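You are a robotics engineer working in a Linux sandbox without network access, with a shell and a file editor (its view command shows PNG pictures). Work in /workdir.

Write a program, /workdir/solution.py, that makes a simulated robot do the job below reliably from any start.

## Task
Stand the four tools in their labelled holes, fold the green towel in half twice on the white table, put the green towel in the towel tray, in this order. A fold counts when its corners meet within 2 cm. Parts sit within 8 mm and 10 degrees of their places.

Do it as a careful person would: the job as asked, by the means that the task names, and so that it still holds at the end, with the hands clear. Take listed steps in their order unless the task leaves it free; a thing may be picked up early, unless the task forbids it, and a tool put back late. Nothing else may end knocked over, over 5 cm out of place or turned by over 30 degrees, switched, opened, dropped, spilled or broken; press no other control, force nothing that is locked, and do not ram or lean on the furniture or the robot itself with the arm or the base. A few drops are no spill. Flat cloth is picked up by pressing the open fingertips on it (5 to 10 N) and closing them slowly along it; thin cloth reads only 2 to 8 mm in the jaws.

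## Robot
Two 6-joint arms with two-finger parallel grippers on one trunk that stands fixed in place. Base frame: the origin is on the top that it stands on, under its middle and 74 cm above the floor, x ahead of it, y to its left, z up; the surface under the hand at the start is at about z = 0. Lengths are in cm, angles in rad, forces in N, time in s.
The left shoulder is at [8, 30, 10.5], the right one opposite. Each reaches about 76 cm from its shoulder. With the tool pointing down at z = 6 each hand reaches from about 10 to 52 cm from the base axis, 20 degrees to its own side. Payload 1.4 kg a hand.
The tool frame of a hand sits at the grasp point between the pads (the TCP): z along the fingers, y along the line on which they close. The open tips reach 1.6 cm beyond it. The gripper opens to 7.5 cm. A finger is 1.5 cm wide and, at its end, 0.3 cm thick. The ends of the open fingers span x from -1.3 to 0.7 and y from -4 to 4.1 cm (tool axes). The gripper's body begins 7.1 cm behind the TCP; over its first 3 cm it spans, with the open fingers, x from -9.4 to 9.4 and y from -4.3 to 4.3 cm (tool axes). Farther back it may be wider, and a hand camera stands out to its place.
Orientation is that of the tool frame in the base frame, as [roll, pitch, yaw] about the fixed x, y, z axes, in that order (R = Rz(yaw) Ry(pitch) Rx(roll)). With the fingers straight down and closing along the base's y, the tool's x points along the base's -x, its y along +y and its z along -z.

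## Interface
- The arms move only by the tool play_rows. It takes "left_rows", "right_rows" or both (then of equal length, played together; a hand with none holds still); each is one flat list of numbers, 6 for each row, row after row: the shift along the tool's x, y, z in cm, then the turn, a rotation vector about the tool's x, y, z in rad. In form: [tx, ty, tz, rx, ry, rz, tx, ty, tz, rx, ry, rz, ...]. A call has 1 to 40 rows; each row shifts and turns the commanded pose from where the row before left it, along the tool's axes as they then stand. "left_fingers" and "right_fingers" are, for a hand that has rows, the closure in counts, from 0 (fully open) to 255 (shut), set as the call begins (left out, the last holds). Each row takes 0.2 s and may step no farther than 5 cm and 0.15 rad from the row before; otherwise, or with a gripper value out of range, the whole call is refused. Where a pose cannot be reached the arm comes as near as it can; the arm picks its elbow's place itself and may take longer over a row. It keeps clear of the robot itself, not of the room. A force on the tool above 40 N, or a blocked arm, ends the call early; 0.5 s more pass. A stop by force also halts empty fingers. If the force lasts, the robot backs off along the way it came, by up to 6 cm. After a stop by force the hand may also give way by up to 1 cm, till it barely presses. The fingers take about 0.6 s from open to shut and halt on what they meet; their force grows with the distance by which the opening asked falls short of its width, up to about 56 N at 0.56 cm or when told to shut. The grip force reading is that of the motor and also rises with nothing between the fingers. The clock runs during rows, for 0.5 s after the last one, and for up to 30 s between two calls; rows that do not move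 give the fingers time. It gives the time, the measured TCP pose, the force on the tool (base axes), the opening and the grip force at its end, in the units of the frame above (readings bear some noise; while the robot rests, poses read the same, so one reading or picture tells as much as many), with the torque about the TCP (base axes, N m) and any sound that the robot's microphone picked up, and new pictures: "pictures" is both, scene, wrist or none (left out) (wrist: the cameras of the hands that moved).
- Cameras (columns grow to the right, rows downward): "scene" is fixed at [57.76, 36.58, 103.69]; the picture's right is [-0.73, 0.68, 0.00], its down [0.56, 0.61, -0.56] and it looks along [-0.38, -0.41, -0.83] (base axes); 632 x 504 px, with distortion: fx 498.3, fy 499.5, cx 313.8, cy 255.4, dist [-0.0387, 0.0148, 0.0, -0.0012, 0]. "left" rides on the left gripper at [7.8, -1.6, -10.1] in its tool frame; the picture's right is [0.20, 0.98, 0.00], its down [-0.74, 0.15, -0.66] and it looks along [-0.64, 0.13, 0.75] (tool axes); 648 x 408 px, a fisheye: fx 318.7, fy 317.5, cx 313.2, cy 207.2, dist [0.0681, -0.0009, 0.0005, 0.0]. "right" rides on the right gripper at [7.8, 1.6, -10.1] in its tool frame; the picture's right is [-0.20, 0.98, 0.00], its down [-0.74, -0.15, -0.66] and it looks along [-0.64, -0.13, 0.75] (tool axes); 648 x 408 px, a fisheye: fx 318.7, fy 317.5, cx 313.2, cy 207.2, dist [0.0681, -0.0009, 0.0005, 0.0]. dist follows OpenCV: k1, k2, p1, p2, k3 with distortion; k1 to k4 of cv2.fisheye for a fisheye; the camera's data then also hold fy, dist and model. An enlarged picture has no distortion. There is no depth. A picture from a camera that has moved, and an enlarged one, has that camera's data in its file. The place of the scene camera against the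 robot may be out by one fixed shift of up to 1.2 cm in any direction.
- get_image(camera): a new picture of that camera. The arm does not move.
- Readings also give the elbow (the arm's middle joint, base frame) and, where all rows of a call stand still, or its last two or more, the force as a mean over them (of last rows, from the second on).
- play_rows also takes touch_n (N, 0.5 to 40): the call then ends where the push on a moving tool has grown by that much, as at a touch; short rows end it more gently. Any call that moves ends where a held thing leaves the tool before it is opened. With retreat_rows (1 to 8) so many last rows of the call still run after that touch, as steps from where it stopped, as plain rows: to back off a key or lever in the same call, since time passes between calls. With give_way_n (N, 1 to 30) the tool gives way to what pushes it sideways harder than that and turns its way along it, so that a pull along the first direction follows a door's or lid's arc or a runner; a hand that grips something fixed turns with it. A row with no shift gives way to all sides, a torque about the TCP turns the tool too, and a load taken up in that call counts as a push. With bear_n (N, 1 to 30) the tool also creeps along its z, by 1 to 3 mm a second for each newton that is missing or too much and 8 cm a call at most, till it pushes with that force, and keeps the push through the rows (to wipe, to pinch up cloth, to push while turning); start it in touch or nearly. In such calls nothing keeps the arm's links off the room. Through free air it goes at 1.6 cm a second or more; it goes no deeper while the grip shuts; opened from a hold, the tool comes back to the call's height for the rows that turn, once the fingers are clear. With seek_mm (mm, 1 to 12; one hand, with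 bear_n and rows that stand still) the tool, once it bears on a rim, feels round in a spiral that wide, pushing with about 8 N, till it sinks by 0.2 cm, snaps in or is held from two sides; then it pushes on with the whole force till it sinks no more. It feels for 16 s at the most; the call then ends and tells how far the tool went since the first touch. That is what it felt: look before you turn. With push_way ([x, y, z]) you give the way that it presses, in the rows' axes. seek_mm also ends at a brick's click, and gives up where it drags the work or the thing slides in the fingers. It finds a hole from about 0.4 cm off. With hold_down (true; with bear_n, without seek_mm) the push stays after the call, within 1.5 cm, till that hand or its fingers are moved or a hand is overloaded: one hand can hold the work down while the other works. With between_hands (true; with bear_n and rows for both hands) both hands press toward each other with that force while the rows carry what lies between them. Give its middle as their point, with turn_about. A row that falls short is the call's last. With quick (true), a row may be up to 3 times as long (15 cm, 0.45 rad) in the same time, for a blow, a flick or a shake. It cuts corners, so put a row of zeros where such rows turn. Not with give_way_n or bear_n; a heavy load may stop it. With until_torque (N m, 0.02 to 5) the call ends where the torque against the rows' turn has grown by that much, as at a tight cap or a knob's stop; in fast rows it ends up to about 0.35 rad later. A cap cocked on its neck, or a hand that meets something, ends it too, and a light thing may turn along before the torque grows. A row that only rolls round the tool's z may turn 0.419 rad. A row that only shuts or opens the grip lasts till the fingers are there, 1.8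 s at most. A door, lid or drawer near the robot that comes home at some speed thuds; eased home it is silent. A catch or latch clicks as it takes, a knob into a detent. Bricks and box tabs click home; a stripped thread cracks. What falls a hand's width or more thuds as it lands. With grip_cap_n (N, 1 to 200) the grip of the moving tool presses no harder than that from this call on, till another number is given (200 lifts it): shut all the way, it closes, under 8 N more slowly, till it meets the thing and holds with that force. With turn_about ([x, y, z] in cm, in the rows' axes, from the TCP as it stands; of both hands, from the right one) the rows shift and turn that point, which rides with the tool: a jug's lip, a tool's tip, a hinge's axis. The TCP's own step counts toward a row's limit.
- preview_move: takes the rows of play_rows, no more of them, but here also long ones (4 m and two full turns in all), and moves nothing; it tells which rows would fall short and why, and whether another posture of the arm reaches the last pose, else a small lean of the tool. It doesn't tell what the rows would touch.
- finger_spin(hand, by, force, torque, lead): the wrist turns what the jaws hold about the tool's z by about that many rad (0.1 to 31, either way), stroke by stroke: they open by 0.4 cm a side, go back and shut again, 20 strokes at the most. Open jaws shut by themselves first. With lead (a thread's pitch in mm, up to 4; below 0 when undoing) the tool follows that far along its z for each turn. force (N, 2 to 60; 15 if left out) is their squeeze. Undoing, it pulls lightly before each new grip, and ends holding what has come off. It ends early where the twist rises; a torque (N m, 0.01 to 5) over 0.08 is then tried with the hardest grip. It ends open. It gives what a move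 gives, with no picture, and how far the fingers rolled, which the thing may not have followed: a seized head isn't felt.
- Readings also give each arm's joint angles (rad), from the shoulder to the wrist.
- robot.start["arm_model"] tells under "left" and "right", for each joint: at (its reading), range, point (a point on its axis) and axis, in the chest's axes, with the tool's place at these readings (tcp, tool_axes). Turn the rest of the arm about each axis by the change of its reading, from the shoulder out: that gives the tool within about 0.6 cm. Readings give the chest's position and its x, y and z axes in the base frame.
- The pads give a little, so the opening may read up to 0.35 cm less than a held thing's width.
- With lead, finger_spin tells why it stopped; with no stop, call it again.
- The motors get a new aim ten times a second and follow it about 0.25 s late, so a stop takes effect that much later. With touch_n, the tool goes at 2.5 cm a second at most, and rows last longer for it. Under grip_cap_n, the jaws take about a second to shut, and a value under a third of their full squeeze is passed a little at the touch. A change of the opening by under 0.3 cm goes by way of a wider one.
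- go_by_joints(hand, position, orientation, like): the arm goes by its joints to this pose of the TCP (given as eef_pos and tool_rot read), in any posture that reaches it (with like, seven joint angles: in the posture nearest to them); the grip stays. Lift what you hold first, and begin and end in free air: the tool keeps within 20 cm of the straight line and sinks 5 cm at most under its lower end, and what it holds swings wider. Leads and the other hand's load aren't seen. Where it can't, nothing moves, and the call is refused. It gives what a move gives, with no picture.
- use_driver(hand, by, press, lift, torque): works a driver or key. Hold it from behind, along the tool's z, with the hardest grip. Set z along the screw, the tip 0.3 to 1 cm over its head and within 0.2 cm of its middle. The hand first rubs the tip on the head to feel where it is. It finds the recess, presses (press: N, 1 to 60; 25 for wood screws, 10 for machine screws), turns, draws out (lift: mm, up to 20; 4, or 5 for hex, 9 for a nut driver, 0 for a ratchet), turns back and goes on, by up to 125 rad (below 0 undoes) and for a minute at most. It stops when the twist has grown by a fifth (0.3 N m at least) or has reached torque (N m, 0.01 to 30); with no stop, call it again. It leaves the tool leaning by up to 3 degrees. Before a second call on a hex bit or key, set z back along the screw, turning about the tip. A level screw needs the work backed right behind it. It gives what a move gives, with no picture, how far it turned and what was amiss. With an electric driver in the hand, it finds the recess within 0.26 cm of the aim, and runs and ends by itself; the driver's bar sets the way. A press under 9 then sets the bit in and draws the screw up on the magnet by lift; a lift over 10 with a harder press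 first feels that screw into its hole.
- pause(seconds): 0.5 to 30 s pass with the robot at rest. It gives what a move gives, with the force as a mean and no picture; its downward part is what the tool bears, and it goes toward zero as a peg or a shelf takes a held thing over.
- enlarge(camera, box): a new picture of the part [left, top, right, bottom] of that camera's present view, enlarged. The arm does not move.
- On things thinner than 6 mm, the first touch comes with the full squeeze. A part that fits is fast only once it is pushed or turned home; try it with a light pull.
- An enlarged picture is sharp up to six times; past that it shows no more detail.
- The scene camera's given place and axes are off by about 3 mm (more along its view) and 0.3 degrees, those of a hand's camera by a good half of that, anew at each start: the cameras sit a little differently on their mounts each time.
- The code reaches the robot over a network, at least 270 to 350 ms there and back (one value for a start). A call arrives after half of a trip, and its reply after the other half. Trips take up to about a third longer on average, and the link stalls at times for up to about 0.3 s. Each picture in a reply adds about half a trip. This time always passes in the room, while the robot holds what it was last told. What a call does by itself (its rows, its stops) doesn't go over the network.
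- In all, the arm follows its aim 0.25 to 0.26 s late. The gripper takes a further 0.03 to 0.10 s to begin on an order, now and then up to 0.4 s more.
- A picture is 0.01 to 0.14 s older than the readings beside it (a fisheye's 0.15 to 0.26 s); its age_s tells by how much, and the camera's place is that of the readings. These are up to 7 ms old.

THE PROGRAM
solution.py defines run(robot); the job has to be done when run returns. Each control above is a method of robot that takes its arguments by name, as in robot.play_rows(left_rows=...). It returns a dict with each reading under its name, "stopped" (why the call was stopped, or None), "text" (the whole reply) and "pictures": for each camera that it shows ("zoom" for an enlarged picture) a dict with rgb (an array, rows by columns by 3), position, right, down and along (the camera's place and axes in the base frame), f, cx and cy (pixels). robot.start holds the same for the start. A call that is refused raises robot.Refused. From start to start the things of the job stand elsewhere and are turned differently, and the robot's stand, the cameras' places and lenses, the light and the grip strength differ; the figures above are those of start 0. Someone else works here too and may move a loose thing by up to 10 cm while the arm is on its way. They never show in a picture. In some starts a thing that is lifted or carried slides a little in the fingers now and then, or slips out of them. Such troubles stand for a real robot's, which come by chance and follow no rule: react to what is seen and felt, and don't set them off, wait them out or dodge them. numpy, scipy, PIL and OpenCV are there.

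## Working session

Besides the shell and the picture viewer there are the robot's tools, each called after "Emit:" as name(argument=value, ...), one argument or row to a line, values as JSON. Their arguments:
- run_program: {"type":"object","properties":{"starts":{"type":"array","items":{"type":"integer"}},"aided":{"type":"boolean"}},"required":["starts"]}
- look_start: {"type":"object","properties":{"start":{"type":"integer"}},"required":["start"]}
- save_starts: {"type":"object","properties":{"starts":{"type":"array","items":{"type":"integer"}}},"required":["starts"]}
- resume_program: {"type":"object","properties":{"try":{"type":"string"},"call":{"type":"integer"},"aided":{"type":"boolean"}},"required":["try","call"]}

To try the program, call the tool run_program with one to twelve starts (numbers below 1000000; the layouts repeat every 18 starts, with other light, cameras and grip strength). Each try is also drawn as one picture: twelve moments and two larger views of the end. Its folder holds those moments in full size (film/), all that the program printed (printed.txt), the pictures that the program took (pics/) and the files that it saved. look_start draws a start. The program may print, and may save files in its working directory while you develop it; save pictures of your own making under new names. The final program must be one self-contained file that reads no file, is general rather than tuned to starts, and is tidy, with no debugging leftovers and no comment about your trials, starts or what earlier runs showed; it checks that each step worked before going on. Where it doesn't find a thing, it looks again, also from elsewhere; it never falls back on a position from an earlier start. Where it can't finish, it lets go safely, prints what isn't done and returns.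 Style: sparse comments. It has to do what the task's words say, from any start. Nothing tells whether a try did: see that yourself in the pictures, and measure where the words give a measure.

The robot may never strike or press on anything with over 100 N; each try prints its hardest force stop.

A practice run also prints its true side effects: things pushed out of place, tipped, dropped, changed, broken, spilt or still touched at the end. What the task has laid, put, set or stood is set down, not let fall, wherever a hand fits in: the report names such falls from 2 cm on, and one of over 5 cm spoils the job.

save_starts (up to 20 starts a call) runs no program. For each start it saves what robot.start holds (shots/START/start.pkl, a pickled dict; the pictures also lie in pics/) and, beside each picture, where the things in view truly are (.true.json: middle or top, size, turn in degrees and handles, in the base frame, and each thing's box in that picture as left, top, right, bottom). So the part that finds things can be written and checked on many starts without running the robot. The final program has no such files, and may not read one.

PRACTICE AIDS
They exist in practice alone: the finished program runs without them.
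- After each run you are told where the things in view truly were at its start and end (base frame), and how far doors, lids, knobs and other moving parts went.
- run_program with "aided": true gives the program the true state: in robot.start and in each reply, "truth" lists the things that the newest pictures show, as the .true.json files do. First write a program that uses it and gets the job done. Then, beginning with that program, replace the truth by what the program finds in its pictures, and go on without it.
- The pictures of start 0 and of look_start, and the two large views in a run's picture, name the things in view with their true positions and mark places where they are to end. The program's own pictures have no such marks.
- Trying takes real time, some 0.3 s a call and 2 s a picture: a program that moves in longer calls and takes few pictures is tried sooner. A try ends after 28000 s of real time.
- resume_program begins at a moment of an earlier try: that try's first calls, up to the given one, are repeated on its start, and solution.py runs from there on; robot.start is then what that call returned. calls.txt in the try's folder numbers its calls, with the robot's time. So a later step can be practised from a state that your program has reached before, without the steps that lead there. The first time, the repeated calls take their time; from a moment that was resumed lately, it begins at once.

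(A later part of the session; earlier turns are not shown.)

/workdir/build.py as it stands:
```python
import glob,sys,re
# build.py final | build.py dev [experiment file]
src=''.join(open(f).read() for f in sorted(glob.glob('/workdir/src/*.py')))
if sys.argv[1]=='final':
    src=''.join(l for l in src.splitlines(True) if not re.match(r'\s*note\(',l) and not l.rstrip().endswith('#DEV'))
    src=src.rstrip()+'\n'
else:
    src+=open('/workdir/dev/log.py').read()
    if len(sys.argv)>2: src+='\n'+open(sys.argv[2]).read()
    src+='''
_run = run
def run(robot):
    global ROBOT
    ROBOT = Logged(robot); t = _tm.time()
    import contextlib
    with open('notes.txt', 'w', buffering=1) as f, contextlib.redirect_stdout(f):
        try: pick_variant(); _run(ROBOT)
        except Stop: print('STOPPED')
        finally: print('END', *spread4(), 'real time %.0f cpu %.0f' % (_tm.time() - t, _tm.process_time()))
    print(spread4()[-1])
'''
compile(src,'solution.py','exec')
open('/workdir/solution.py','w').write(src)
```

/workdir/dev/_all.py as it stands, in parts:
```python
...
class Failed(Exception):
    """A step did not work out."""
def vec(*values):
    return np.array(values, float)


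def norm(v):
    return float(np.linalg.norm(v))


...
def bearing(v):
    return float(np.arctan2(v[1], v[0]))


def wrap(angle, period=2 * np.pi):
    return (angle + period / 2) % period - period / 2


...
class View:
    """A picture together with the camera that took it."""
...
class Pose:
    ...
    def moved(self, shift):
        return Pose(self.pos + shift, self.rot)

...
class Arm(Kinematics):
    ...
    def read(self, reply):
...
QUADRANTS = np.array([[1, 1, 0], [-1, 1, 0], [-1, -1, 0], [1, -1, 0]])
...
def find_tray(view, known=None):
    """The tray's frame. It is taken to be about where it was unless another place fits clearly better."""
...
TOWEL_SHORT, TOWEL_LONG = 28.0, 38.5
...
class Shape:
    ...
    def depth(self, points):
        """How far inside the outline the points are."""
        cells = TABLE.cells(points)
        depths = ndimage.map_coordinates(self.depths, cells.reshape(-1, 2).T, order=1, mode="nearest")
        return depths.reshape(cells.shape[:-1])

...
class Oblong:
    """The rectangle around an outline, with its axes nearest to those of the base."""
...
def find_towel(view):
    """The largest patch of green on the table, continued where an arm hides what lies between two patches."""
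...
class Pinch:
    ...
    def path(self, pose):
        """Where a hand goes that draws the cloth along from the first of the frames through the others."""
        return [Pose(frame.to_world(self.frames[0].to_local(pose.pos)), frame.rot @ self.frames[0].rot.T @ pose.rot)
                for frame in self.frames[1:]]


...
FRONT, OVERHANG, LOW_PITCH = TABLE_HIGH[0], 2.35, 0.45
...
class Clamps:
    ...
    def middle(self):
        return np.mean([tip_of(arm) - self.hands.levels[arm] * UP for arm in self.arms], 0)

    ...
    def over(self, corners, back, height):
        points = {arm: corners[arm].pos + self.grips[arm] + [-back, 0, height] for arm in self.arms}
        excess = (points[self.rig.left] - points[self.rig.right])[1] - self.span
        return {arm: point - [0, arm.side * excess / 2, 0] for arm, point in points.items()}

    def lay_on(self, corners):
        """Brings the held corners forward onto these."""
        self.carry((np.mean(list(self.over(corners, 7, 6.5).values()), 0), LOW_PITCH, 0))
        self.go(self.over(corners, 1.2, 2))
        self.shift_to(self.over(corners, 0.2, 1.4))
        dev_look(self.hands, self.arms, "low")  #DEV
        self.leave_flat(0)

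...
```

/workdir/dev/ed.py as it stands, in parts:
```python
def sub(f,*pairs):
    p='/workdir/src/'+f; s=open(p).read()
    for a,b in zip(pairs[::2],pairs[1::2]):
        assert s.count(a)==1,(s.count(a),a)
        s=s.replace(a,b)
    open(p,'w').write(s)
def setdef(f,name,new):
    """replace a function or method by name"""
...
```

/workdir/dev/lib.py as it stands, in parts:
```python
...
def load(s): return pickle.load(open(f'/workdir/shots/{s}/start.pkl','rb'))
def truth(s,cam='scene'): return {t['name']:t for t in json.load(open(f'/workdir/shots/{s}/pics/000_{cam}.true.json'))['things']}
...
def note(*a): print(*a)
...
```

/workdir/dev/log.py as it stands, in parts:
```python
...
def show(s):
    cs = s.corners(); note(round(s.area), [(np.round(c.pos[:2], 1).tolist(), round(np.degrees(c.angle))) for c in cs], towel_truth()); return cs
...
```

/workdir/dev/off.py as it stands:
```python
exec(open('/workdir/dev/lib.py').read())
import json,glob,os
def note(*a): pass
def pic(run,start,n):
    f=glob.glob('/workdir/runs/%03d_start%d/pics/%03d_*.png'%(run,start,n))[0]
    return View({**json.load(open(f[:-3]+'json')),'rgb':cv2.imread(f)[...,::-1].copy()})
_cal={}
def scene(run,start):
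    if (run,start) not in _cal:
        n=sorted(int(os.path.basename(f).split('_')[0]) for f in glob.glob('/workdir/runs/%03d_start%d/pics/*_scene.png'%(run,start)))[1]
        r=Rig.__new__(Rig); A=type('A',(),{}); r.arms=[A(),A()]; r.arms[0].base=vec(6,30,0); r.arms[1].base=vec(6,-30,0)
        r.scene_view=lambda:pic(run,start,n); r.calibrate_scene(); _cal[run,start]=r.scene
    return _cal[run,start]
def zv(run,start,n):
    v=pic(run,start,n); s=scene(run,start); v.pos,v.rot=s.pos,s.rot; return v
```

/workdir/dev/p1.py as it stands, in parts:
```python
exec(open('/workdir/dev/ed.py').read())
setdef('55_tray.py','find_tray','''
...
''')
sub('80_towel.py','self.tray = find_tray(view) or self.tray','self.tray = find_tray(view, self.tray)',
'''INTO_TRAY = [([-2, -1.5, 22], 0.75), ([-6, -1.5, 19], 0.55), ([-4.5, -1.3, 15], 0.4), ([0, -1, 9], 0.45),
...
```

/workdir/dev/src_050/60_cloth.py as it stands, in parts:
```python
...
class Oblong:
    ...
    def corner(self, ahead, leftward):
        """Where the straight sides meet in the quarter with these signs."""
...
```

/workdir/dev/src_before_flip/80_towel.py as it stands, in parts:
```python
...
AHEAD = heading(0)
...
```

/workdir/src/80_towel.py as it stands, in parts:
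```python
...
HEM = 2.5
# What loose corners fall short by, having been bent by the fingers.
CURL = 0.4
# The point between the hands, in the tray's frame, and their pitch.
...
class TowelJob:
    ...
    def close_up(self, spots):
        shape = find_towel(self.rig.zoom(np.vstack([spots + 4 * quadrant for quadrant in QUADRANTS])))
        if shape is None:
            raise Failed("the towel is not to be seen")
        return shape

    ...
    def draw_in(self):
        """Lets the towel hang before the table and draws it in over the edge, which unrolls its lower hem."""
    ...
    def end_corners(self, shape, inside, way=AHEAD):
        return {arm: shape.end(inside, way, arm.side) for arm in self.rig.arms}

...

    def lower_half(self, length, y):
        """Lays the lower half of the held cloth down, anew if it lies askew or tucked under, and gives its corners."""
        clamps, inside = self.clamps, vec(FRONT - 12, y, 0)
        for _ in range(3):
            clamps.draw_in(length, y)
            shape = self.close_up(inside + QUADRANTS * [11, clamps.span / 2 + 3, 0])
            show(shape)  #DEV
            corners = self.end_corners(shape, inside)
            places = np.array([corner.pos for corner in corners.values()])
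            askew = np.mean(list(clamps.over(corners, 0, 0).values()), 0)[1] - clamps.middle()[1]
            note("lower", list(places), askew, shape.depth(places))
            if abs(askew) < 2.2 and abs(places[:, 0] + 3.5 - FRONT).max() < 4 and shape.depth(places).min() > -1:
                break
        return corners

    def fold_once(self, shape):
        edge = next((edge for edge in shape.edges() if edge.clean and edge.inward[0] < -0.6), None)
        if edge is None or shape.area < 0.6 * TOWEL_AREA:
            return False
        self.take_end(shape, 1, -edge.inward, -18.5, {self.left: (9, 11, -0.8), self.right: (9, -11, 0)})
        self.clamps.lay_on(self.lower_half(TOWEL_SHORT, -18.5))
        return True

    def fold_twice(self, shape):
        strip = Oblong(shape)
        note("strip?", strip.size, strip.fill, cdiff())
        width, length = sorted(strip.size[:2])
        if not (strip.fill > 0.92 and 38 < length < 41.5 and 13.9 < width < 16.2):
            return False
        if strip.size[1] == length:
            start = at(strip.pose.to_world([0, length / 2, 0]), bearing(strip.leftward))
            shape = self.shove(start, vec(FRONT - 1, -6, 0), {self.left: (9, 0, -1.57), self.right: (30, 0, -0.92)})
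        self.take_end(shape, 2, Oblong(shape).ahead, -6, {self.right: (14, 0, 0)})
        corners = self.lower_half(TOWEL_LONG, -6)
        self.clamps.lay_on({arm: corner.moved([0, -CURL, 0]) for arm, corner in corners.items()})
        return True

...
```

View /workdir/v/m.png

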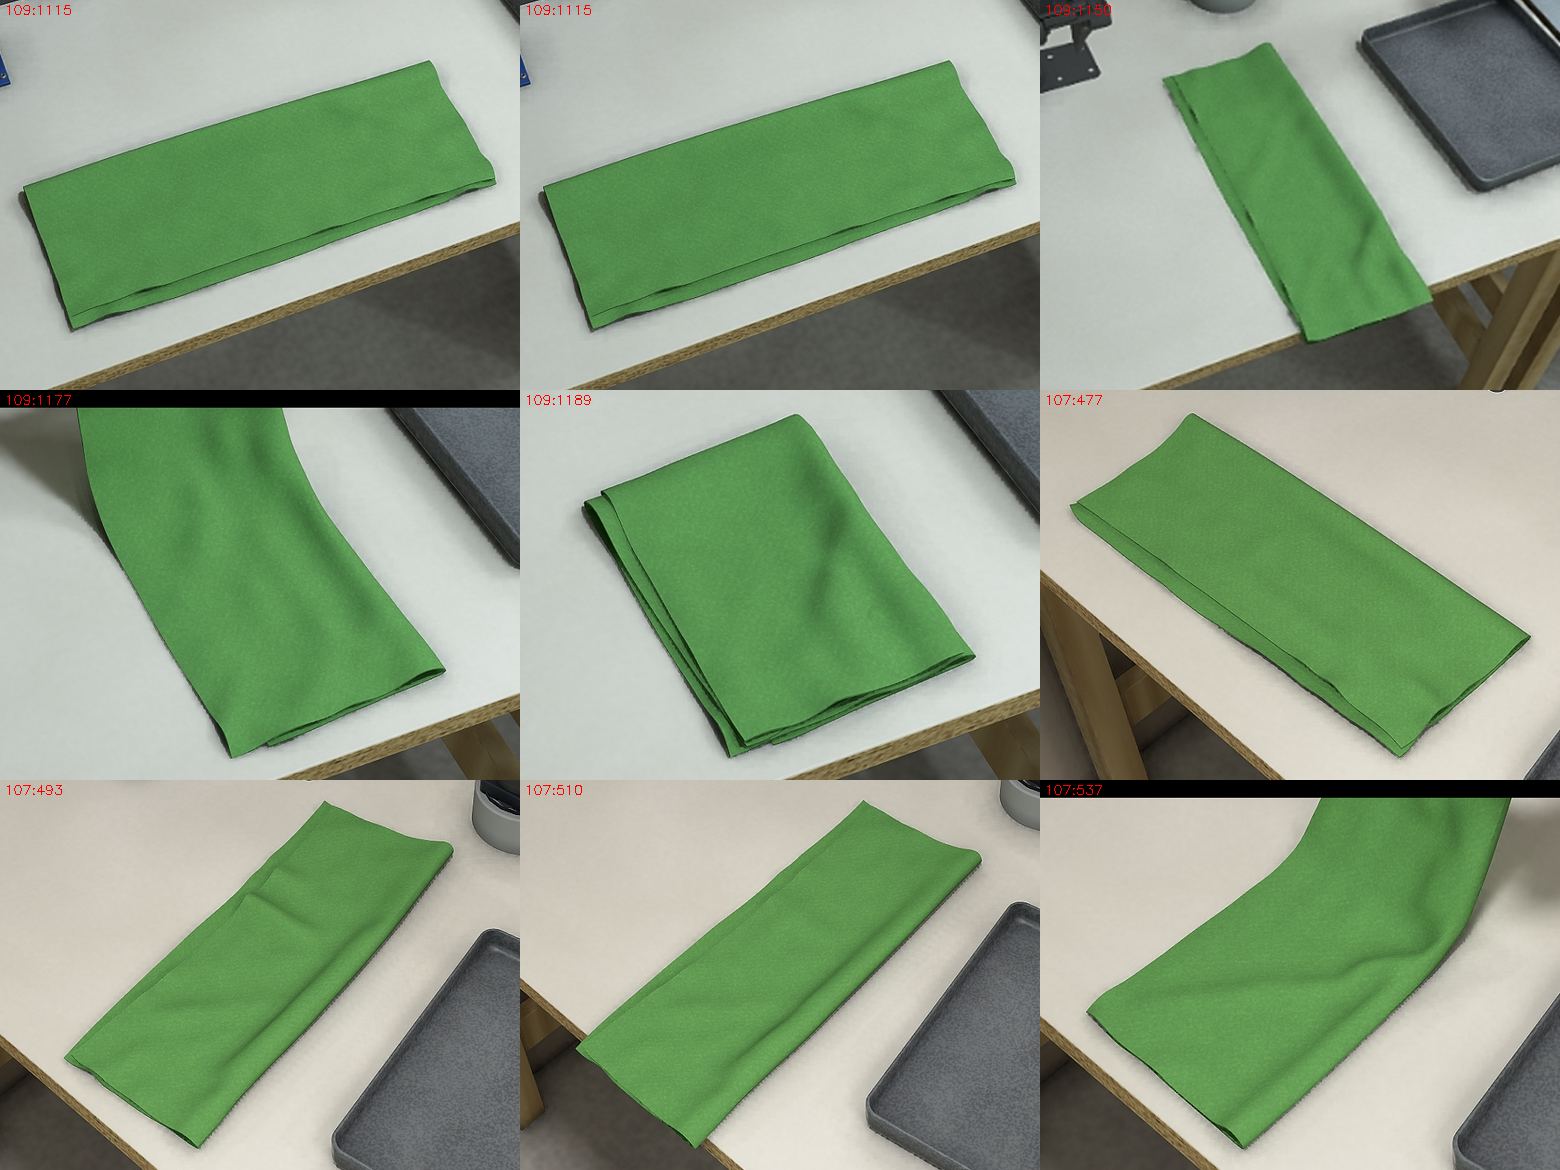

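```bash
cd /workdir && cat > dev/p2.py <<'E'
exec(open('/workdir/dev/ed.py').read())
setdef('80_towel.py','lower_half','''
    def lower_half(self, length, y, widest=np.inf):
        """Lays the lower half of the held cloth down, anew if it lies askew or tucked under, and gives its corners."""
        clamps, inside = self.clamps, vec(FRONT - 12, y, 0)
        for attempt in range(4):
            clamps.draw_in(length, y)
            shape = self.close_up(inside + QUADRANTS * [11, clamps.span / 2 + 3, 0])
            show(shape)  #DEV
            corners = self.end_corners(shape, inside)
            places = np.array([corner.pos for corner in corners.values()])
            askew = np.mean(list(clamps.over(corners, 0, 0).values()), 0)[1] - clamps.middle()[1]
            note("lower", list(places), askew, shape.depth(places))
            neat = abs(askew) < 2.2 and abs(places[:, 0] + 3.5 - FRONT).max() < 4 and shape.depth(places).min() > -1
            if norm(places[0] - places[1]) < widest and (neat or attempt > 1):
                return corners
        raise Failed("the layers of the towel's free end are not flush")
''')
sub('80_towel.py','''        self.clamps.lay_on(self.lower_half(TOWEL_SHORT, -18.5))
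''','''        corners = self.lower_half(TOWEL_SHORT, -18.5)
        self.clamps.lay_on({arm: corner.moved(SAG * AHEAD) for arm, corner in corners.items()})
''','self.lower_half(TOWEL_LONG, -6)','self.lower_half(TOWEL_LONG, -6, TOWEL_SHORT / 2 + 1.3)',
'''# What loose corners fall short by, having been bent by the fingers.
CURL = 0.4''','''# What an edge falls short by between the hands, and a loose corner that the fingers have bent.
SAG, CURL = 0.3, 0.4''')
E
python3 dev/p2.py; python3 dev/dry2.py 3 4 2>&1 | tail -20 | cut -c1-200
cat > dev/t11.py <<'E'
exec(open('/workdir/dev/lib.py').read())
import time
for s in sorted(int(x) for x in os.listdir('shots')):
    v=View(load(s)['pictures']['scene']); t0=time.time(); t=find_tray(v); T=truth(s)['tray']
    t2=find_tray(v,t.moved([6,-5,0])) if t else None
    print(s,t and ((t.pos[:2]-T['top'][:2]),round(np.degrees(wrap(bearing(t.rot[:,0])-np.radians(T['yaw']-90),np.pi))),t2.pos-t.pos),'%.1f'%(time.time()-t0))
E
python3 dev/t11.py | cut -c1-100
```

```text
3 once True 0.06 806 rim 1.4 leave_flat<lay_on gap 6.5 come_down<shove | once True 0.05 818 rim 1.5 carry<draw_in gap 6.7 come_down<shove | twice True 0.08 878 rim 1.7 carry<draw_in gap 3.5 shove<shov
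4 once True 0.06 811 rim 0.1 leave_flat<lay_on gap 6.7 come_down<shove | once True 0.05 820 rim 1.9 leave_flat<lay_on gap 6.7 come_down<shove | twice True 0.06 878 rim 1.4 leave_flat<lay_on gap 3.2 sh
0 None 1.6
1 (array([ 0.7, -0.7]), 1, array([0., 0., 0.])) 3.1
2 None 1.6
3 (array([ 0.6, -0.8]), 0, array([0., 0., 0.])) 3.2
4 (array([-0. , -0.6]), 0, array([0., 0., 0.])) 2.9
5 (array([ 0.6, -1.2]), 0, array([0., 0., 0.])) 3.1
6 (array([-0.2,  0.2]), -1, array([0., 0., 0.])) 3.1
7 (array([ 1.7, -1. ]), 0, array([0., 0., 0.])) 3.1
8 (array([1.2, 0.1]), -1, array([0., 0., 0.])) 3.0
9 None 1.5
10 None 1.6
11 (array([ 0.3, -1.4]), 0, array([0., 0., 0.])) 3.3
12 (array([ 0.9, -0.5]), 1, array([0., 0., 0.])) 3.3
13 (array([-0.1,  0. ]), -1, array([0., 0., 0.])) 3.1
14 (array([ 1.3, -1.4]), -1, array([0., 0., 0.])) 3.1
15 None 1.6
16 (array([ 0.2, -0.1]), 0, array([0., 0., 0.])) 3.0
17 (array([ 0.7, -0.4]), 0, array([0., 0., 0.])) 3.0
```

```bash
cd /workdir && python3 build.py final && cp solution.py dev/final_071.py && cp -r src dev/src_071 && python3 -m pyflakes solution.py 2>/dev/null; awk 'length>120' solution.py | wc -l; wc -l solution.py; grep -n "note(\|dev_\|DEV\|TRUTH" solution.py
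```

```text
0
2124 solution.py
```

Emit:
run_program(
  starts=[113,114,115,116,117,118,119,120,121,122,123,124],
)

```text
start 113: the program ran to its end; ended at 1239 s after 541 calls; force stops 0; side effects: none; picture: runs/071_start113/film.png
truly, at the start (base frame, cm): plate cleaner bottle middle [28.3, -34.4, 5.8], turned 105.0 degrees; bed glue tube middle [26.8, -28.8, 4.6], turned 83.0 degrees; nozzle needle tube middle [25.1, -40.9, 3.7], turned 64.0 degrees; nozzle brush middle [40.3, -41.1, 1.0], turned -110.0 degrees; green towel middle [26.6, -9.2, 1.6], its own corners [[21.3, -13.7, 0.1], [30.3, -19.5, 1.0], [28.5, 3.7, 0.1], [23.9, 1.1, 0.1]], 24% lying open; tray top [32.7, 21.3, 0.4], turned 97.0 degrees; towel tray middle [32.7, 21.3, 1.3], turned 97.0 degrees; red motor plug middle [35.3, 43.8, 0.6], turned -180.0 degrees; blue motor plug middle [40.0, 48.8, 0.6], turned -180.0 degrees; green motor plug middle [25.9, 44.8, 0.6], turned -180.0 degrees; yellow motor plug middle [30.6, 49.8, 0.6], turned -180.0 degrees
truly, at the end (base frame, cm): plate cleaner bottle middle [15.6, -53.3, 6.2], turned 48.0 degrees; bed glue tube middle [15.6, -48.5, 5.0], turned -25.0 degrees; nozzle needle tube middle [15.6, -43.8, 4.1], turned 34.0 degrees; nozzle brush middle [15.6, -39.3, 6.9], turned -18.0 degrees; green towel middle [33.2, 20.5, 0.8], its own corners [[43.7, 15.6, 1.2], [42.0, 16.5, 0.5], [42.9, 14.7, 1.1], [43.5, 15.7, 1.3]], 26% lying open; white table top [15.5, -14.0, 0.0], turned -90.0 degrees; tray top [32.7, 21.3, 0.4], turned 97.0 degrees; towel tray middle [32.7, 21.3, 1.3], turned 97.0 degrees; green motor plug middle [25.9, 44.8, 0.6], turned -180.0 degrees; red motor plug middle [35.3, 43.8, 0.6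], turned -180.0 degrees; yellow motor plug middle [30.6, 49.8, 0.6], turned -180.0 degrees; blue motor plug middle [40.0, 48.8, 0.6], turned -180.0 degrees; wiring chart middle [-3.4, 66.0, 13.3], turned 90.0 degrees
Trying again: the left hand does not hold the towel

start 114: the program ran to its end; ended at 918 s after 378 calls; force stops 0; side effects: none; picture: runs/071_start114/film.png
truly, at the start (base frame, cm): plate cleaner bottle middle [28.0, -38.0, 5.8], turned 69.0 degrees; bed glue tube middle [23.9, -26.7, 4.6], turned 115.0 degrees; nozzle needle tube middle [29.0, -44.7, 3.7], turned 59.0 degrees; nozzle brush middle [36.1, -51.3, 1.0], turned -88.0 degrees; green towel middle [26.6, -9.2, 1.6], its own corners [[21.3, -13.7, 0.1], [30.3, -19.5, 1.0], [28.5, 3.7, 0.1], [23.9, 1.1, 0.1]], 24% lying open; white table top [15.5, -14.0, 0.0], turned -90.0 degrees; tray top [32.5, 20.6, 0.4], turned 94.0 degrees; towel tray middle [32.5, 20.6, 1.3], turned 94.0 degrees; red motor plug middle [35.3, 43.8, 0.6], turned -180.0 degrees; blue motor plug middle [40.0, 48.8, 0.6], turned -180.0 degrees; green motor plug middle [25.9, 44.8, 0.6], turned -180.0 degrees; yellow motor plug middle [30.6, 49.8, 0.6], turned -180.0 degrees
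truly, at the end (base frame, cm): plate cleaner bottle middle [15.4, -53.2, 6.2], turned 19.0 degrees; bed glue tube middle [15.6, -48.4, 5.0], turned 42.0 degrees; nozzle needle tube middle [15.5, -43.8, 4.1], turned 18.0 degrees; nozzle brush middle [16.0, -39.2, 6.9], turned -18.0 degrees; green towel middle [34.1, 18.3, 0.8], its own corners [[44.1, 12.5, 1.3], [44.0, 12.7, 0.5], [43.9, 12.3, 1.8], [44.1, 12.8, 1.6]], 26% lying open; white table top [15.5, -14.0, 0.0], turned -90.0 degrees; tray top [33.0, 19.8, 0.4], turned 93.0 degrees; green motor plug middle [25.9, 44.8, 0.6], turned -180.0 degrees; towel tray middle [33.0, 19.8, 1.3], turned 93.0 degrees; red motor plug middle [35.3, 43.8, 0.6], turned -180.0 degrees; yellow motor plug middle [30.6, 49.8, 0.6], turned -180.0 degrees; blue motor plug middle [40.0, 48.8, 0.6], turned -180.0 degrees; wiring chart middle [-3.4, 66.0, 13.3], turned 90.0 degrees

start 115: the program ran to its end; ended at 827 s after 343 calls; force stops 0; side effects: none; picture: runs/071_start115/film.png
truly, at the start (base frame, cm): plate cleaner bottle middle [37.5, -31.1, 5.8], turned 72.0 degrees; bed glue tube middle [24.8, -28.8, 4.6], turned 71.0 degrees; nozzle needle tube middle [24.6, -46.6, 3.7], turned 96.0 degrees; nozzle brush middle [40.6, -48.8, 1.0], turned -93.0 degrees; green towel middle [26.6, -9.2, 1.6], its own corners [[21.3, -13.7, 0.1], [30.3, -19.5, 1.0], [28.5, 3.7, 0.1], [23.9, 1.1, 0.1]], 24% lying open; white table top [15.5, -14.0, 0.0], turned -90.0 degrees; tray top [27.2, 21.5, 0.4], turned 97.0 degrees; towel tray middle [27.2, 21.5, 1.3], turned 97.0 degrees; red motor plug middle [35.3, 43.8, 0.6], turned -180.0 degrees; blue motor plug middle [40.0, 48.8, 0.6], turned -180.0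 degrees; green motor plug middle [25.9, 44.8, 0.6], turned -180.0 degrees; yellow motor plug middle [30.6, 49.8, 0.6], turned -180.0 degrees
truly, at the end (base frame, cm): plate cleaner bottle middle [15.5, -53.3, 6.2], turned 1.0 degrees; bed glue tube middle [15.4, -48.4, 5.0], turned 2.0 degrees; nozzle needle tube middle [15.5, -43.8, 4.1], turned 65.0 degrees; nozzle brush middle [15.7, -39.3, 6.9], turned -21.0 degrees; green towel middle [26.8, 21.3, 0.9], its own corners [[36.9, 16.6, 1.0], [36.4, 16.3, 1.3], [36.6, 15.2, 0.5], [36.5, 15.3, 0.9]], 26% lying open; white table top [15.5, -14.0, 0.0], turned -90.0 degrees; tray top [27.2, 21.5, 0.4], turned 97.0 degrees; towel tray middle [27.2, 21.5, 1.3], turned 97.0 degrees; green motor plug middle [25.9, 44.8, 0.6], turned -180.0 degrees; red motor plug middle [35.3, 43.8, 0.6], turned -180.0 degrees; wiring chart middle [-3.4, 66.0, 13.3], turned 90.0 degrees

start 116: the program ran to its end; ended at 1215 s after 510 calls; force stops 0; side effects: none; picture: runs/071_start116/film.png
truly, at the start (base frame, cm): plate cleaner bottle middle [37.6, -27.2, 5.8], turned 119.0 degrees; bed glue tube middle [26.5, -30.3, 4.6], turned 78.0 degrees; nozzle needle tube middle [42.7, -36.2, 3.7], turned 59.0 degrees; nozzle brush middle [25.7, -58.2, 1.0], turned -77.0 degrees; green towel middle [26.6, -9.2, 1.6], its own corners [[21.3, -13.7, 0.1], [30.3, -19.5, 1.0], [28.5, 3.7, 0.1], [23.9, 1.1, 0.1]], 24% lying open; white table top [15.5, -14.0, 0.0], turned -90.0 degrees; tray top [33.0, 21.9, 0.4], turned 94.0 degrees; towel tray middle [33.0, 21.9, 1.3], turned 94.0 degrees; red motor plug middle [35.3, 43.8, 0.6], turned -180.0 degrees; blue motor plug middle [40.0, 48.8, 0.6],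 turned -180.0 degrees; green motor plug middle [25.9, 44.8, 0.6], turned -180.0 degrees; yellow motor plug middle [30.6, 49.8, 0.6], turned -180.0 degrees
truly, at the end (base frame, cm): plate cleaner bottle middle [15.6, -53.3, 6.2], turned 49.0 degrees; bed glue tube middle [15.5, -48.3, 5.0], turned 17.0 degrees; nozzle needle tube middle [15.5, -43.8, 4.1], turned -1.0 degrees; nozzle brush middle [15.5, -39.3, 6.9], turned -18.0 degrees; green towel middle [33.1, 20.9, 0.8], its own corners [[42.5, 15.0, 1.2], [42.7, 15.8, 1.1], [43.6, 14.8, 1.2], [43.5, 14.7, 0.5]], 26% lying open; white table top [15.5, -14.0, 0.0], turned -90.0 degrees; tray top [33.2, 21.8, 0.4], turned 94.0 degrees; towel tray middle [33.2, 21.8, 1.3], turned 94.0 degrees; green motor plug middle [25.9, 44.8, 0.6], turned -180.0 degrees; red motor plug middle [35.3, 43.8, 0.6], turned -180.0 degrees; yellow motor plug middle [30.6, 49.8, 0.6], turned -180.0 degrees; blue motor plug middle [40.0, 48.8, 0.6], turned -180.0 degrees; wiring chart middle [-3.4, 66.0, 13.3], turned 90.0 degrees
Trying again: the right hand does not hold the towel
Trying again: stopped in row 1 (right hand): the held thing left the tool

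start 117: the program ran to its end; ended at 3855 s after 1661 calls; force stops 0; side effects: none; picture: runs/071_start117/film.png
truly, at the start (base frame, cm): plate cleaner bottle middle [34.2, -31.4, 5.8], turned 68.0 degrees; bed glue tube middle [41.4, -32.8, 4.6], turned 80.0 degrees; nozzle needle tube middle [33.7, -38.6, 3.7], turned 81.0 degrees; nozzle brush middle [38.2, -50.8, 1.0], turned -93.0 degrees; green towel middle [26.6, -9.2, 1.6], its own corners [[21.3, -13.7, 0.1], [30.3, -19.5, 1.0], [28.5, 3.7, 0.1], [23.9, 1.1, 0.1]], 24% lying open; tray top [33.7, 18.7, 0.4], turned 80.0 degrees; towel tray middle [33.7, 18.7, 1.3], turned 80.0 degrees; red motor plug middle [35.3, 43.8, 0.6], turned -180.0 degrees; blue motor plug middle [40.0, 48.8, 0.6], turned -180.0 degrees; green motor plug middle [25.9, 44.8, 0.6], turned -180.0 degrees; yellow motor plug middle [30.6, 49.8, 0.6], turned -180.0 degrees
truly, at the end (base frame, cm): plate cleaner bottle middle [15.4, -53.4, 6.2], turned 8.0 degrees; bed glue tube middle [15.5, -48.3, 5.0], turned 19.0 degrees; nozzle needle tube middle [15.6, -43.9, 4.1], turned 41.0 degrees; nozzle brush middle [15.7, -39.3, 6.9], turned -21.0 degrees; green towel middle [30.2, -20.7, 1.4], its own corners [[38.2, -25.8, 0.1], [36.7, -38.4, 0.9], [41.3, -15.1, 0.7], [29.6, -1.9, 0.1]], 36% lying open; white table top [15.5, -14.0, 0.0], turned -90.0 degrees; tray top [33.7, 18.7, 0.4], turned 80.0 degrees; towel tray middle [33.7, 18.7, 1.3], turned 80.0 degrees
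Trying again: the left hand does not hold the towel
Trying again: the left hand does not hold the towel
Trying again: the right hand does not hold the towel
Trying again: the left hand does not hold the towel
Trying again: the towel is no longer as it was
Not done: the towel is not folded twice
Not done: the folded towel is not in the tray

start 118: the program ran to its end; ended at 845 s after 362 calls; force stops 0; side effects: none; picture: runs/071_start118/film.png
truly, at the start (base frame, cm): plate cleaner bottle middle [37.9, -27.9, 5.8], turned 121.0 degrees; bed glue tube middle [37.0, -39.8, 4.6], turned 82.0 degrees; nozzle needle tube middle [33.6, -35.2, 3.7], turned 78.0 degrees; nozzle brush middle [28.9, -53.0, 1.0], turned -109.0 degrees; green towel middle [26.6, -9.2, 1.6], its own corners [[21.3, -13.7, 0.1], [30.3, -19.5, 1.0], [28.5, 3.7, 0.1], [23.9, 1.1, 0.1]], 24% lying open; white table top [15.5, -14.0, 0.0], turned -90.0 degrees; tray top [31.5, 18.1, 0.4], turned 83.0 degrees; towel tray middle [31.5, 18.1, 1.3], turned 83.0 degrees; red motor plug middle [35.3, 43.8, 0.6], turned -180.0 degrees; blue motor plug middle [40.0, 48.8, 0.6], turned -180.0 degrees; green motor plug middle [25.9, 44.8, 0.6], turned -180.0 degrees; yellow motor plug middle [30.6, 49.8, 0.6], turned -180.0 degrees
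truly, at the end (base frame, cm): plate cleaner bottle middle [15.6, -53.4, 6.2], turned 47.0 degrees; bed glue tube middle [15.4, -48.4, 5.0], turned 32.0 degrees; nozzle needle tube middle [15.5, -43.9, 4.1], turned 28.0 degrees; nozzle brush middle [15.2, -39.6, 6.9], turned -19.0 degrees; green towel middle [30.7, 18.7, 0.8], its own corners [[39.1, 10.3, 0.5], [39.4, 10.6, 0.6], [39.5, 12.4, 1.1], [39.4, 12.1, 1.4]], 27% lying open; white table top [15.5, -14.0, 0.0], turned -90.0 degrees; tray top [31.5, 18.1, 0.4], turned 83.0 degrees; green motor plug middle [25.9, 44.8, 0.6], turned -180.0 degrees; towel tray middle [31.5, 18.1, 1.3], turned 83.0 degrees; red motor plug middle [35.3, 43.8, 0.6], turned -180.0 degrees; yellow motor plug middle [30.6, 49.8, 0.6], turned -180.0 degrees; blue motor plug middle [40.0, 48.8, 0.6], turned -180.0 degrees; wiring chart middle [-3.4, 66.0, 13.3], turned 90.0 degrees

start 119: the program ran to its end; ended at 872 s after 370 calls; force stops 0; side effects: none; picture: runs/071_start119/film.png
truly, at the start (base frame, cm): plate cleaner bottle middle [26.9, -33.2, 5.8], turned 92.0 degrees; bed glue tube middle [44.4, -32.7, 4.6], turned 79.0 degrees; nozzle needle tube middle [27.9, -41.3, 3.7], turned 116.0 degrees; nozzle brush middle [40.1, -43.4, 1.0], turned -89.0 degrees; green towel middle [26.6, -9.2, 1.6], its own corners [[21.3, -13.7, 0.1], [30.3, -19.5, 1.0], [28.5, 3.7, 0.1], [23.9, 1.1, 0.1]], 24% lying open; white table top [15.5, -14.0, 0.0], turned -90.0 degrees; tray top [27.2, 22.0, 0.4], turned 96.0 degrees; towel tray middle [27.2, 22.0, 1.3], turned 96.0 degrees; red motor plug middle [35.3, 43.8, 0.6], turned -180.0 degrees; blue motor plug middle [40.0, 48.8, 0.6], turned -180.0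 degrees; green motor plug middle [25.9, 44.8, 0.6], turned -180.0 degrees; yellow motor plug middle [30.6, 49.8, 0.6], turned -180.0 degrees
truly, at the end (base frame, cm): plate cleaner bottle middle [15.6, -53.2, 6.2], turned 32.0 degrees; bed glue tube middle [15.5, -48.5, 5.0], turned 18.0 degrees; nozzle needle tube middle [15.6, -43.9, 4.1], turned 77.0 degrees; nozzle brush middle [15.6, -39.2, 6.9], turned -18.0 degrees; green towel middle [28.8, 20.0, 0.8], its own corners [[38.7, 14.1, 0.7], [38.5, 14.1, 0.5], [38.0, 12.8, 0.8], [38.6, 14.0, 0.8]], 27% lying open; white table top [15.5, -14.0, 0.0], turned -90.0 degrees; tray top [27.5, 21.4, 0.4], turned 96.0 degrees; towel tray middle [27.5, 21.4, 1.3], turned 96.0 degrees; green motor plug middle [25.9, 44.8, 0.6], turned -180.0 degrees; red motor plug middle [35.3, 43.8, 0.6], turned -180.0 degrees; yellow motor plug middle [30.6, 49.8, 0.6], turned -180.0 degrees; blue motor plug middle [40.0, 48.8, 0.6], turned -180.0 degrees; wiring chart middle [-3.4, 66.0, 13.3], turned 90.0 degrees

start 120: the program ran to its end; ended at 905 s after 399 calls; force stops 0; side effects: none; picture: runs/071_start120/film.png
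truly, at the start (base frame, cm): plate cleaner bottle middle [34.2, -33.8, 5.8], turned 108.0 degrees; bed glue tube middle [27.8, -39.8, 4.6], turned 67.0 degrees; nozzle needle tube middle [25.1, -47.4, 3.7], turned 95.0 degrees; nozzle brush middle [38.8, -44.0, 1.0], turned -125.0 degrees; green towel middle [26.6, -9.2, 1.6], its own corners [[21.3, -13.7, 0.1], [30.3, -19.5, 1.0], [28.5, 3.7, 0.1], [23.9, 1.1, 0.1]], 24% lying open; white table top [15.5, -14.0, 0.0], turned -90.0 degrees; tray top [29.1, 18.9, 0.4], turned 104.0 degrees; red motor plug middle [35.3, 43.8, 0.6], turned -180.0 degrees; towel tray middle [29.1, 18.9, 1.3], turned 104.0 degrees; blue motor plug middle [40.0, 48.8, 0.6], turned -180.0 degrees; green motor plug middle [25.9, 44.8, 0.6], turned -180.0 degrees; yellow motor plug middle [30.6, 49.8, 0.6], turned -180.0 degrees
truly, at the end (base frame, cm): plate cleaner bottle middle [15.5, -53.2, 6.2], turned 49.0 degrees; bed glue tube middle [15.4, -48.5, 5.0], turned 27.0 degrees; nozzle needle tube middle [15.4, -43.8, 4.1], turned 66.0 degrees; nozzle brush middle [15.7, -39.7, 6.9], turned -119.0 degrees; green towel middle [28.8, 17.9, 0.8], its own corners [[40.0, 14.1, 0.5], [40.0, 14.1, 0.7], [39.8, 14.8, 0.8], [39.5, 14.2, 1.2]], 26% lying open; white table top [15.5, -14.0, 0.0], turned -90.0 degrees; tray top [29.1, 18.9, 0.4], turned 104.0 degrees; towel tray middle [29.1, 18.9, 1.3], turned 104.0 degrees; green motor plug middle [25.9, 44.8, 0.6], turned -180.0 degrees; red motor plug middle [35.3, 43.8, 0.6], turned -180.0 degrees; yellow motor plug middle [30.6, 49.8, 0.6], turned -180.0 degrees; blue motor plug middle [40.0, 48.8, 0.6], turned -180.0 degrees; wiring chart middle [-3.4, 66.0, 13.3], turned 90.0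 degrees
Trying again: stopped in row 21 (right hand): the held thing left the tool
Trying again: the brush does not seem to stand in its hole

start 121: the program ran to its end; ended at 929 s after 405 calls; force stops 0; side effects: none; picture: runs/071_start121/film.png
truly, at the start (base frame, cm): plate cleaner bottle middle [29.2, -26.0, 5.8], turned 83.0 degrees; bed glue tube middle [26.4, -33.5, 4.6], turned 101.0 degrees; nozzle needle tube middle [34.9, -39.1, 3.7], turned 97.0 degrees; nozzle brush middle [30.4, -54.0, 1.0], turned -112.0 degrees; green towel middle [26.6, -9.2, 1.6], its own corners [[21.3, -13.7, 0.1], [30.3, -19.5, 1.0], [28.5, 3.7, 0.1], [23.9, 1.1, 0.1]], 24% lying open; white table top [15.5, -14.0, 0.0], turned -90.0 degrees; tray top [27.1, 22.9, 0.4], turned 88.0 degrees; towel tray middle [27.1, 22.9, 1.3], turned 88.0 degrees; red motor plug middle [35.3, 43.8, 0.6], turned -180.0 degrees; blue motor plug middle [40.0, 48.8, 0.6], turned -180.0 degrees; green motor plug middle [25.9, 44.8, 0.6], turned -180.0 degrees; yellow motor plug middle [30.6, 49.8, 0.6], turned -180.0 degrees
truly, at the end (base frame, cm): plate cleaner bottle middle [15.5, -53.2, 6.2], turned -3.0 degrees; bed glue tube middle [15.5, -48.3, 5.0], turned 51.0 degrees; nozzle needle tube middle [15.4, -43.8, 4.1], turned 46.0 degrees; nozzle brush middle [15.5, -39.3, 6.9], turned -20.0 degrees; green towel middle [27.9, 21.8, 0.8], its own corners [[37.8, 15.6, 0.9], [37.3, 15.4, 1.0], [37.2, 15.4, 0.5], [37.6, 15.4, 0.6]], 26% lying open; white table top [15.5, -14.0, 0.0], turned -90.0 degrees; tray top [27.3, 22.6, 0.4], turned 88.0 degrees; towel tray middle [27.3, 22.6, 1.3], turned 88.0 degrees; green motor plug middle [25.9, 44.8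, 0.6], turned -180.0 degrees; red motor plug middle [35.3, 43.8, 0.6], turned -180.0 degrees; yellow motor plug middle [30.6, 49.8, 0.6], turned -180.0 degrees; wiring chart middle [-3.4, 66.0, 13.3], turned 90.0 degrees

start 122: the program ran to its end; ended at 1261 s after 530 calls; force stops 0; side effects: none; picture: runs/071_start122/film.png
truly, at the start (base frame, cm): plate cleaner bottle middle [37.1, -25.9, 5.8], turned 52.0 degrees; bed glue tube middle [30.2, -39.2, 4.6], turned 114.0 degrees; nozzle needle tube middle [27.2, -45.1, 3.7], turned 86.0 degrees; nozzle brush middle [29.5, -51.6, 1.0], turned -87.0 degrees; green towel middle [26.6, -9.2, 1.6], its own corners [[21.3, -13.7, 0.1], [30.3, -19.5, 1.0], [28.5, 3.7, 0.1], [23.9, 1.1, 0.1]], 24% lying open; white table top [15.5, -14.0, 0.0], turned -90.0 degrees; tray top [32.7, 19.7, 0.4], turned 108.0 degrees; towel tray middle [32.7, 19.7, 1.3], turned 108.0 degrees; red motor plug middle [35.3, 43.8, 0.6], turned -180.0 degrees; blue motor plug middle [40.0, 48.8, 0.6], turned -180.0 degrees; green motor plug middle [25.9, 44.8, 0.6], turned -180.0 degrees; yellow motor plug middle [30.6, 49.8, 0.6], turned -180.0 degrees
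truly, at the end (base frame, cm): plate cleaner bottle middle [15.5, -53.4, 6.2], turned -131.0 degrees; bed glue tube middle [15.4, -48.4, 5.0], turned 74.0 degrees; nozzle needle tube middle [15.4, -43.8, 4.1], turned 56.0 degrees; nozzle brush middle [15.5, -39.4, 6.9], turned -19.0 degrees; green towel middle [32.3, 19.4, 0.8], its own corners [[43.1, 16.6, 0.9], [43.0, 15.8, 1.1], [43.4, 15.6, 0.5], [43.1, 15.6, 1.0]], 26% lying open; white table top [15.5, -14.0, 0.0], turned -90.0 degrees; tray top [32.7, 19.7, 0.4], turned 108.0 degrees; towel tray middle [32.7, 19.7, 1.3], turned 108.0 degrees; green motor plug middle [25.9, 44.8, 0.6], turned -180.0 degrees; red motor plug middle [35.3, 43.8, 0.6], turned -180.0 degrees; yellow motor plug middle [30.6, 49.8, 0.6], turned -180.0 degrees; blue motor plug middle [40.0, 48.8, 0.6], turned -180.0 degrees; wiring chart middle [-3.4, 66.0, 13.3], turned 90.0 degrees
Trying again: stopped in row 13 (right hand): the held thing left the tool
Trying again: the plate cleaner is no longer where it was
Trying again: the plate cleaner is not in the fingers
Trying again: the plate cleaner is not in the fingers

start 123: the program ran to its end; ended at 357 s after 170 calls; force stops 0; side effects: none; picture: runs/071_start123/film.png
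truly, at the start (base frame, cm): plate cleaner bottle middle [30.1, -37.8, 5.8], turned 99.0 degrees; bed glue tube middle [24.4, -31.7, 4.6], turned 51.0 degrees; nozzle needle tube middle [38.0, -35.3, 3.7], turned 113.0 degrees; nozzle brush middle [28.0, -54.8, 1.0], turned -81.0 degrees; green towel middle [26.6, -9.2, 1.6], its own corners [[21.3, -13.7, 0.1], [30.3, -19.5, 1.0], [28.5, 3.7, 0.1], [23.9, 1.1, 0.1]], 24% lying open; white table top [15.5, -14.0, 0.0], turned -90.0 degrees; tray top [26.6, 19.6, 0.4], turned 85.0 degrees; red motor plug middle [35.3, 43.8, 0.6], turned -180.0 degrees; towel tray middle [26.6, 19.6, 1.3], turned 85.0 degrees; blue motor plug middle [40.0, 48.8, 0.6], turned -180.0 degrees; green motor plug middle [25.9, 44.8, 0.6], turned -180.0 degrees; yellow motor plug middle [30.6, 49.8, 0.6], turned -180.0 degrees
truly, at the end (base frame, cm): plate cleaner bottle middle [15.6, -53.1, 6.2], turned 48.0 degrees; bed glue tube middle [15.4, -48.3, 5.0], turned -20.0 degrees; nozzle needle tube middle [15.4, -43.8, 4.1], turned 52.0 degrees; nozzle brush middle [13.7, -30.4, 0.7], turned -29.0 degrees; green towel middle [26.6, -9.2, 1.6], its own corners [[21.3, -13.7, 0.1], [30.3, -19.5, 1.0], [28.5, 3.7, 0.1], [23.9, 1.1, 0.1]], 24% lying open; white table top [15.5, -14.0, 0.0], turned -90.0 degrees; tray top [26.6, 19.6, 0.4], turned 85.0 degrees; red motor plug middle [35.3, 43.8, 0.6], turned -180.0 degrees; towel tray middle [26.6, 19.6, 1.3], turned 85.0 degrees; blue motor plug middle [40.0, 48.8, 0.6], turned -180.0 degrees; green motor plug middle [25.9, 44.8, 0.6], turned -180.0 degrees; yellow motor plug middle [30.6, 49.8, 0.6], turned -180.0 degrees
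Trying again: stopped in row 19 (right hand): the held thing left the tool
Trying again: the brush does not seem to stand in its hole
Trying again: there is no room to move the brush
Trying again: there is no room to move the brush
Trying again: there is no room to move the brush
Not done: the brush is not in its hole
Not done: the towel is not folded twice
Not done: the folded towel is not in the tray

start 124: the program ran to its end; ended at 923 s after 396 calls; force stops 0; side effects: none; picture: runs/071_start124/film.png
truly, at the start (base frame, cm): plate cleaner bottle middle [28.7, -34.9, 5.8], turned 79.0 degrees; bed glue tube middle [26.1, -42.3, 4.6], turned 74.0 degrees; nozzle needle tube middle [37.1, -47.4, 3.7], turned 96.0 degrees; nozzle brush middle [41.9, -40.6, 1.0], turned -101.0 degrees; green towel middle [26.6, -9.2, 1.6], its own corners [[21.3, -13.7, 0.1], [30.3, -19.5, 1.0], [28.5, 3.7, 0.1], [23.9, 1.1, 0.1]], 24% lying open; white table top [15.5, -14.0, 0.0], turned -90.0 degrees; tray top [33.5, 18.3, 0.4], turned 79.0 degrees; towel tray middle [33.5, 18.3, 1.3], turned 79.0 degrees; red motor plug middle [35.3, 43.8, 0.6], turned -180.0 degrees; blue motor plug middle [40.0, 48.8, 0.6], turned -180.0 degrees; green motor plug middle [25.9, 44.8, 0.6], turned -180.0 degrees; yellow motor plug middle [30.6, 49.8, 0.6], turned -180.0 degrees
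truly, at the end (base frame, cm): plate cleaner bottle middle [15.6, -53.4, 6.2], turned 19.0 degrees; bed glue tube middle [15.5, -48.4, 5.0], turned 44.0 degrees; nozzle needle tube middle [15.5, -43.8, 4.1], turned 57.0 degrees; nozzle brush middle [15.5, -39.4, 6.9], turned -17.0 degrees; green towel middle [33.2, 18.7, 0.8], its own corners [[41.1, 10.2, 1.0], [41.5, 10.7, 0.8], [40.8, 10.1, 0.7], [40.8, 10.1, 0.6]], 26% lying open; white table top [15.5, -14.0, 0.0], turned -90.0 degrees; tray top [33.5, 18.3, 0.4], turned 79.0 degrees; green motor plug middle [25.9, 44.8, 0.6], turned -180.0 degrees; towel tray middle [33.5, 18.3, 1.3], turned 79.0 degrees; wiring chart middle [-3.4, 66.0, 13.3], turned 90.0 degrees
```

```bash
cd /workdir; cat > dev/seq.py <<'E'
# seq.py run start [from to]: list zoom pictures with outline figures
exec(open('/workdir/dev/off.py').read())
run,s=map(int,sys.argv[1:3]); a,b=(map(int,sys.argv[3:5]) if len(sys.argv)>3 else (0,1e9))
zs=sorted(int(os.path.basename(g).split('_')[0]) for g in glob.glob('runs/%03d_start%d/pics/*_zoom.png'%(run,s)))
out=[]
for n in zs:
    if not a<=n<=b: continue
    sh=find_towel(zv(run,s,n))
    if sh is None or sh.area<150: continue
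    o=Oblong(sh); out.append(n); print('%d:%d %.1fx%.1f %.2f'%(n,sh.area,*o.size[:2],o.fill),end=' | ')
print(); print(*out)
E
python3 dev/seq.py 71 117
```

```text
106:314 16.3x26.4 0.73 | 144:783 26.7x46.1 0.64 | 176:814 21.3x39.5 0.97 | 193:807 21.3x39.3 0.96 | 221:1542 39.6x42.1 0.93 | 234:617 16.2x39.8 0.96 | 252:580 40.5x14.9 0.96 | 267:583 40.6x14.9 0.97 | 299:388 26.6x15.4 0.95 | 348:413 13.5x42.3 0.73 | 354:441 14.4x40.5 0.76 | 397:446 14.4x40.0 0.77 | 403:402 12.9x39.9 0.78 | 457:381 13.6x44.3 0.63 | 463:403 15.6x39.5 0.65 | 506:418 13.9x40.0 0.75 | 512:470 16.1x41.9 0.70 | 544:449 13.8x39.7 0.82 | 595:344 11.4x40.4 0.75 | 602:337 10.1x41.4 0.81 | 658:414 12.6x41.8 0.79 | 665:469 13.7x40.0 0.86 | 695:492 12.8x40.1 0.96 | 725:415 12.4x39.8 0.84 | 760:727 23.1x47.8 0.66 | 791:752 20.4x40.1 0.92 | 824:630 24.4x44.7 0.58 | 831:632 23.4x47.1 0.57 | 864:676 23.4x44.6 0.65 | 871:695 23.2x48.0 0.62 | 906:740 24.3x45.3 0.67 | 913:715 23.9x48.2 0.62 | 953:709 25.1x46.7 0.61 | 960:717 25.0x48.8 0.59 | 993:680 22.4x47.3 0.64 | 999:695 24.1x48.1 0.60 | 1035:711 25.7x44.9 0.62 | 1041:707 24.7x48.0 0.60 | 1079:702 23.5x44.3 0.68 | 1085:702 23.5x48.7 0.61 | 1143:698 25.0x43.7 0.64 | 1149:668 23.1x48.9 0.59 | 1180:683 18.9x39.0 0.93 | 1196:689 18.7x39.0 0.94 | 1226:515 17.3x39.9 0.75 | 1243:549 19.2x37.1 0.77 | 1276:353 12.4x39.8 0.72 | 1295:360 12.8x39.4 0.72 | 1331:580 22.6x46.8 0.55 | 1358:654 18.1x39.0 0.93 | 1390:703 24.8x46.3 0.61 | 1396:718 24.6x47.3 0.62 | 1427:729 19.4x39.5 0.95 | 1443:729 19.4x39.5 0.95 | 1473:503 19.0x39.3 0.67 | 1491:496 18.6x38.0 0.70 | 1523:424 16.4x38.5 0.67 | 1581:476 19.7x43.5 0.55 | 1587:457 16.9x40.3 0.67 | 1620:570 20.5x45.5 0.61 | 1626:562 19.4x44.1 0.66 | 1633:562 19.3x44.1 0.66 | 1665:612 19.6x38.7 0.81 | 1697:585 21.0x38.5 0.73 | 
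106 144 176 193 221 234 252 267 299 348 354 397 403 457 463 506 512 544 595 602 658 665 695 725 760 791 824 831 864 871 906 913 953 960 993 999 1035 1041 1079 1085 1143 1149 1180 1196 1226 1243 1276 1295 1331 1358 1390 1396 1427 1443 1473 1491 1523 1581 1587 1620 1626 1633 1665 1697
```

```bash
cd /workdir && python3 dev/pm.py 7 260 71_117 193 221 234 252 267 299 348 354 397 403 457 463 506 512 544 595 602 658 665 695 725 760 791 824 831 864 871 906 913 953 960 999 1041 1085 1149 1180 1196 1226 1243 1276 1358 1396 1427 1443 1473 1523 1633 1665 1697
```

```text
(no output)
```

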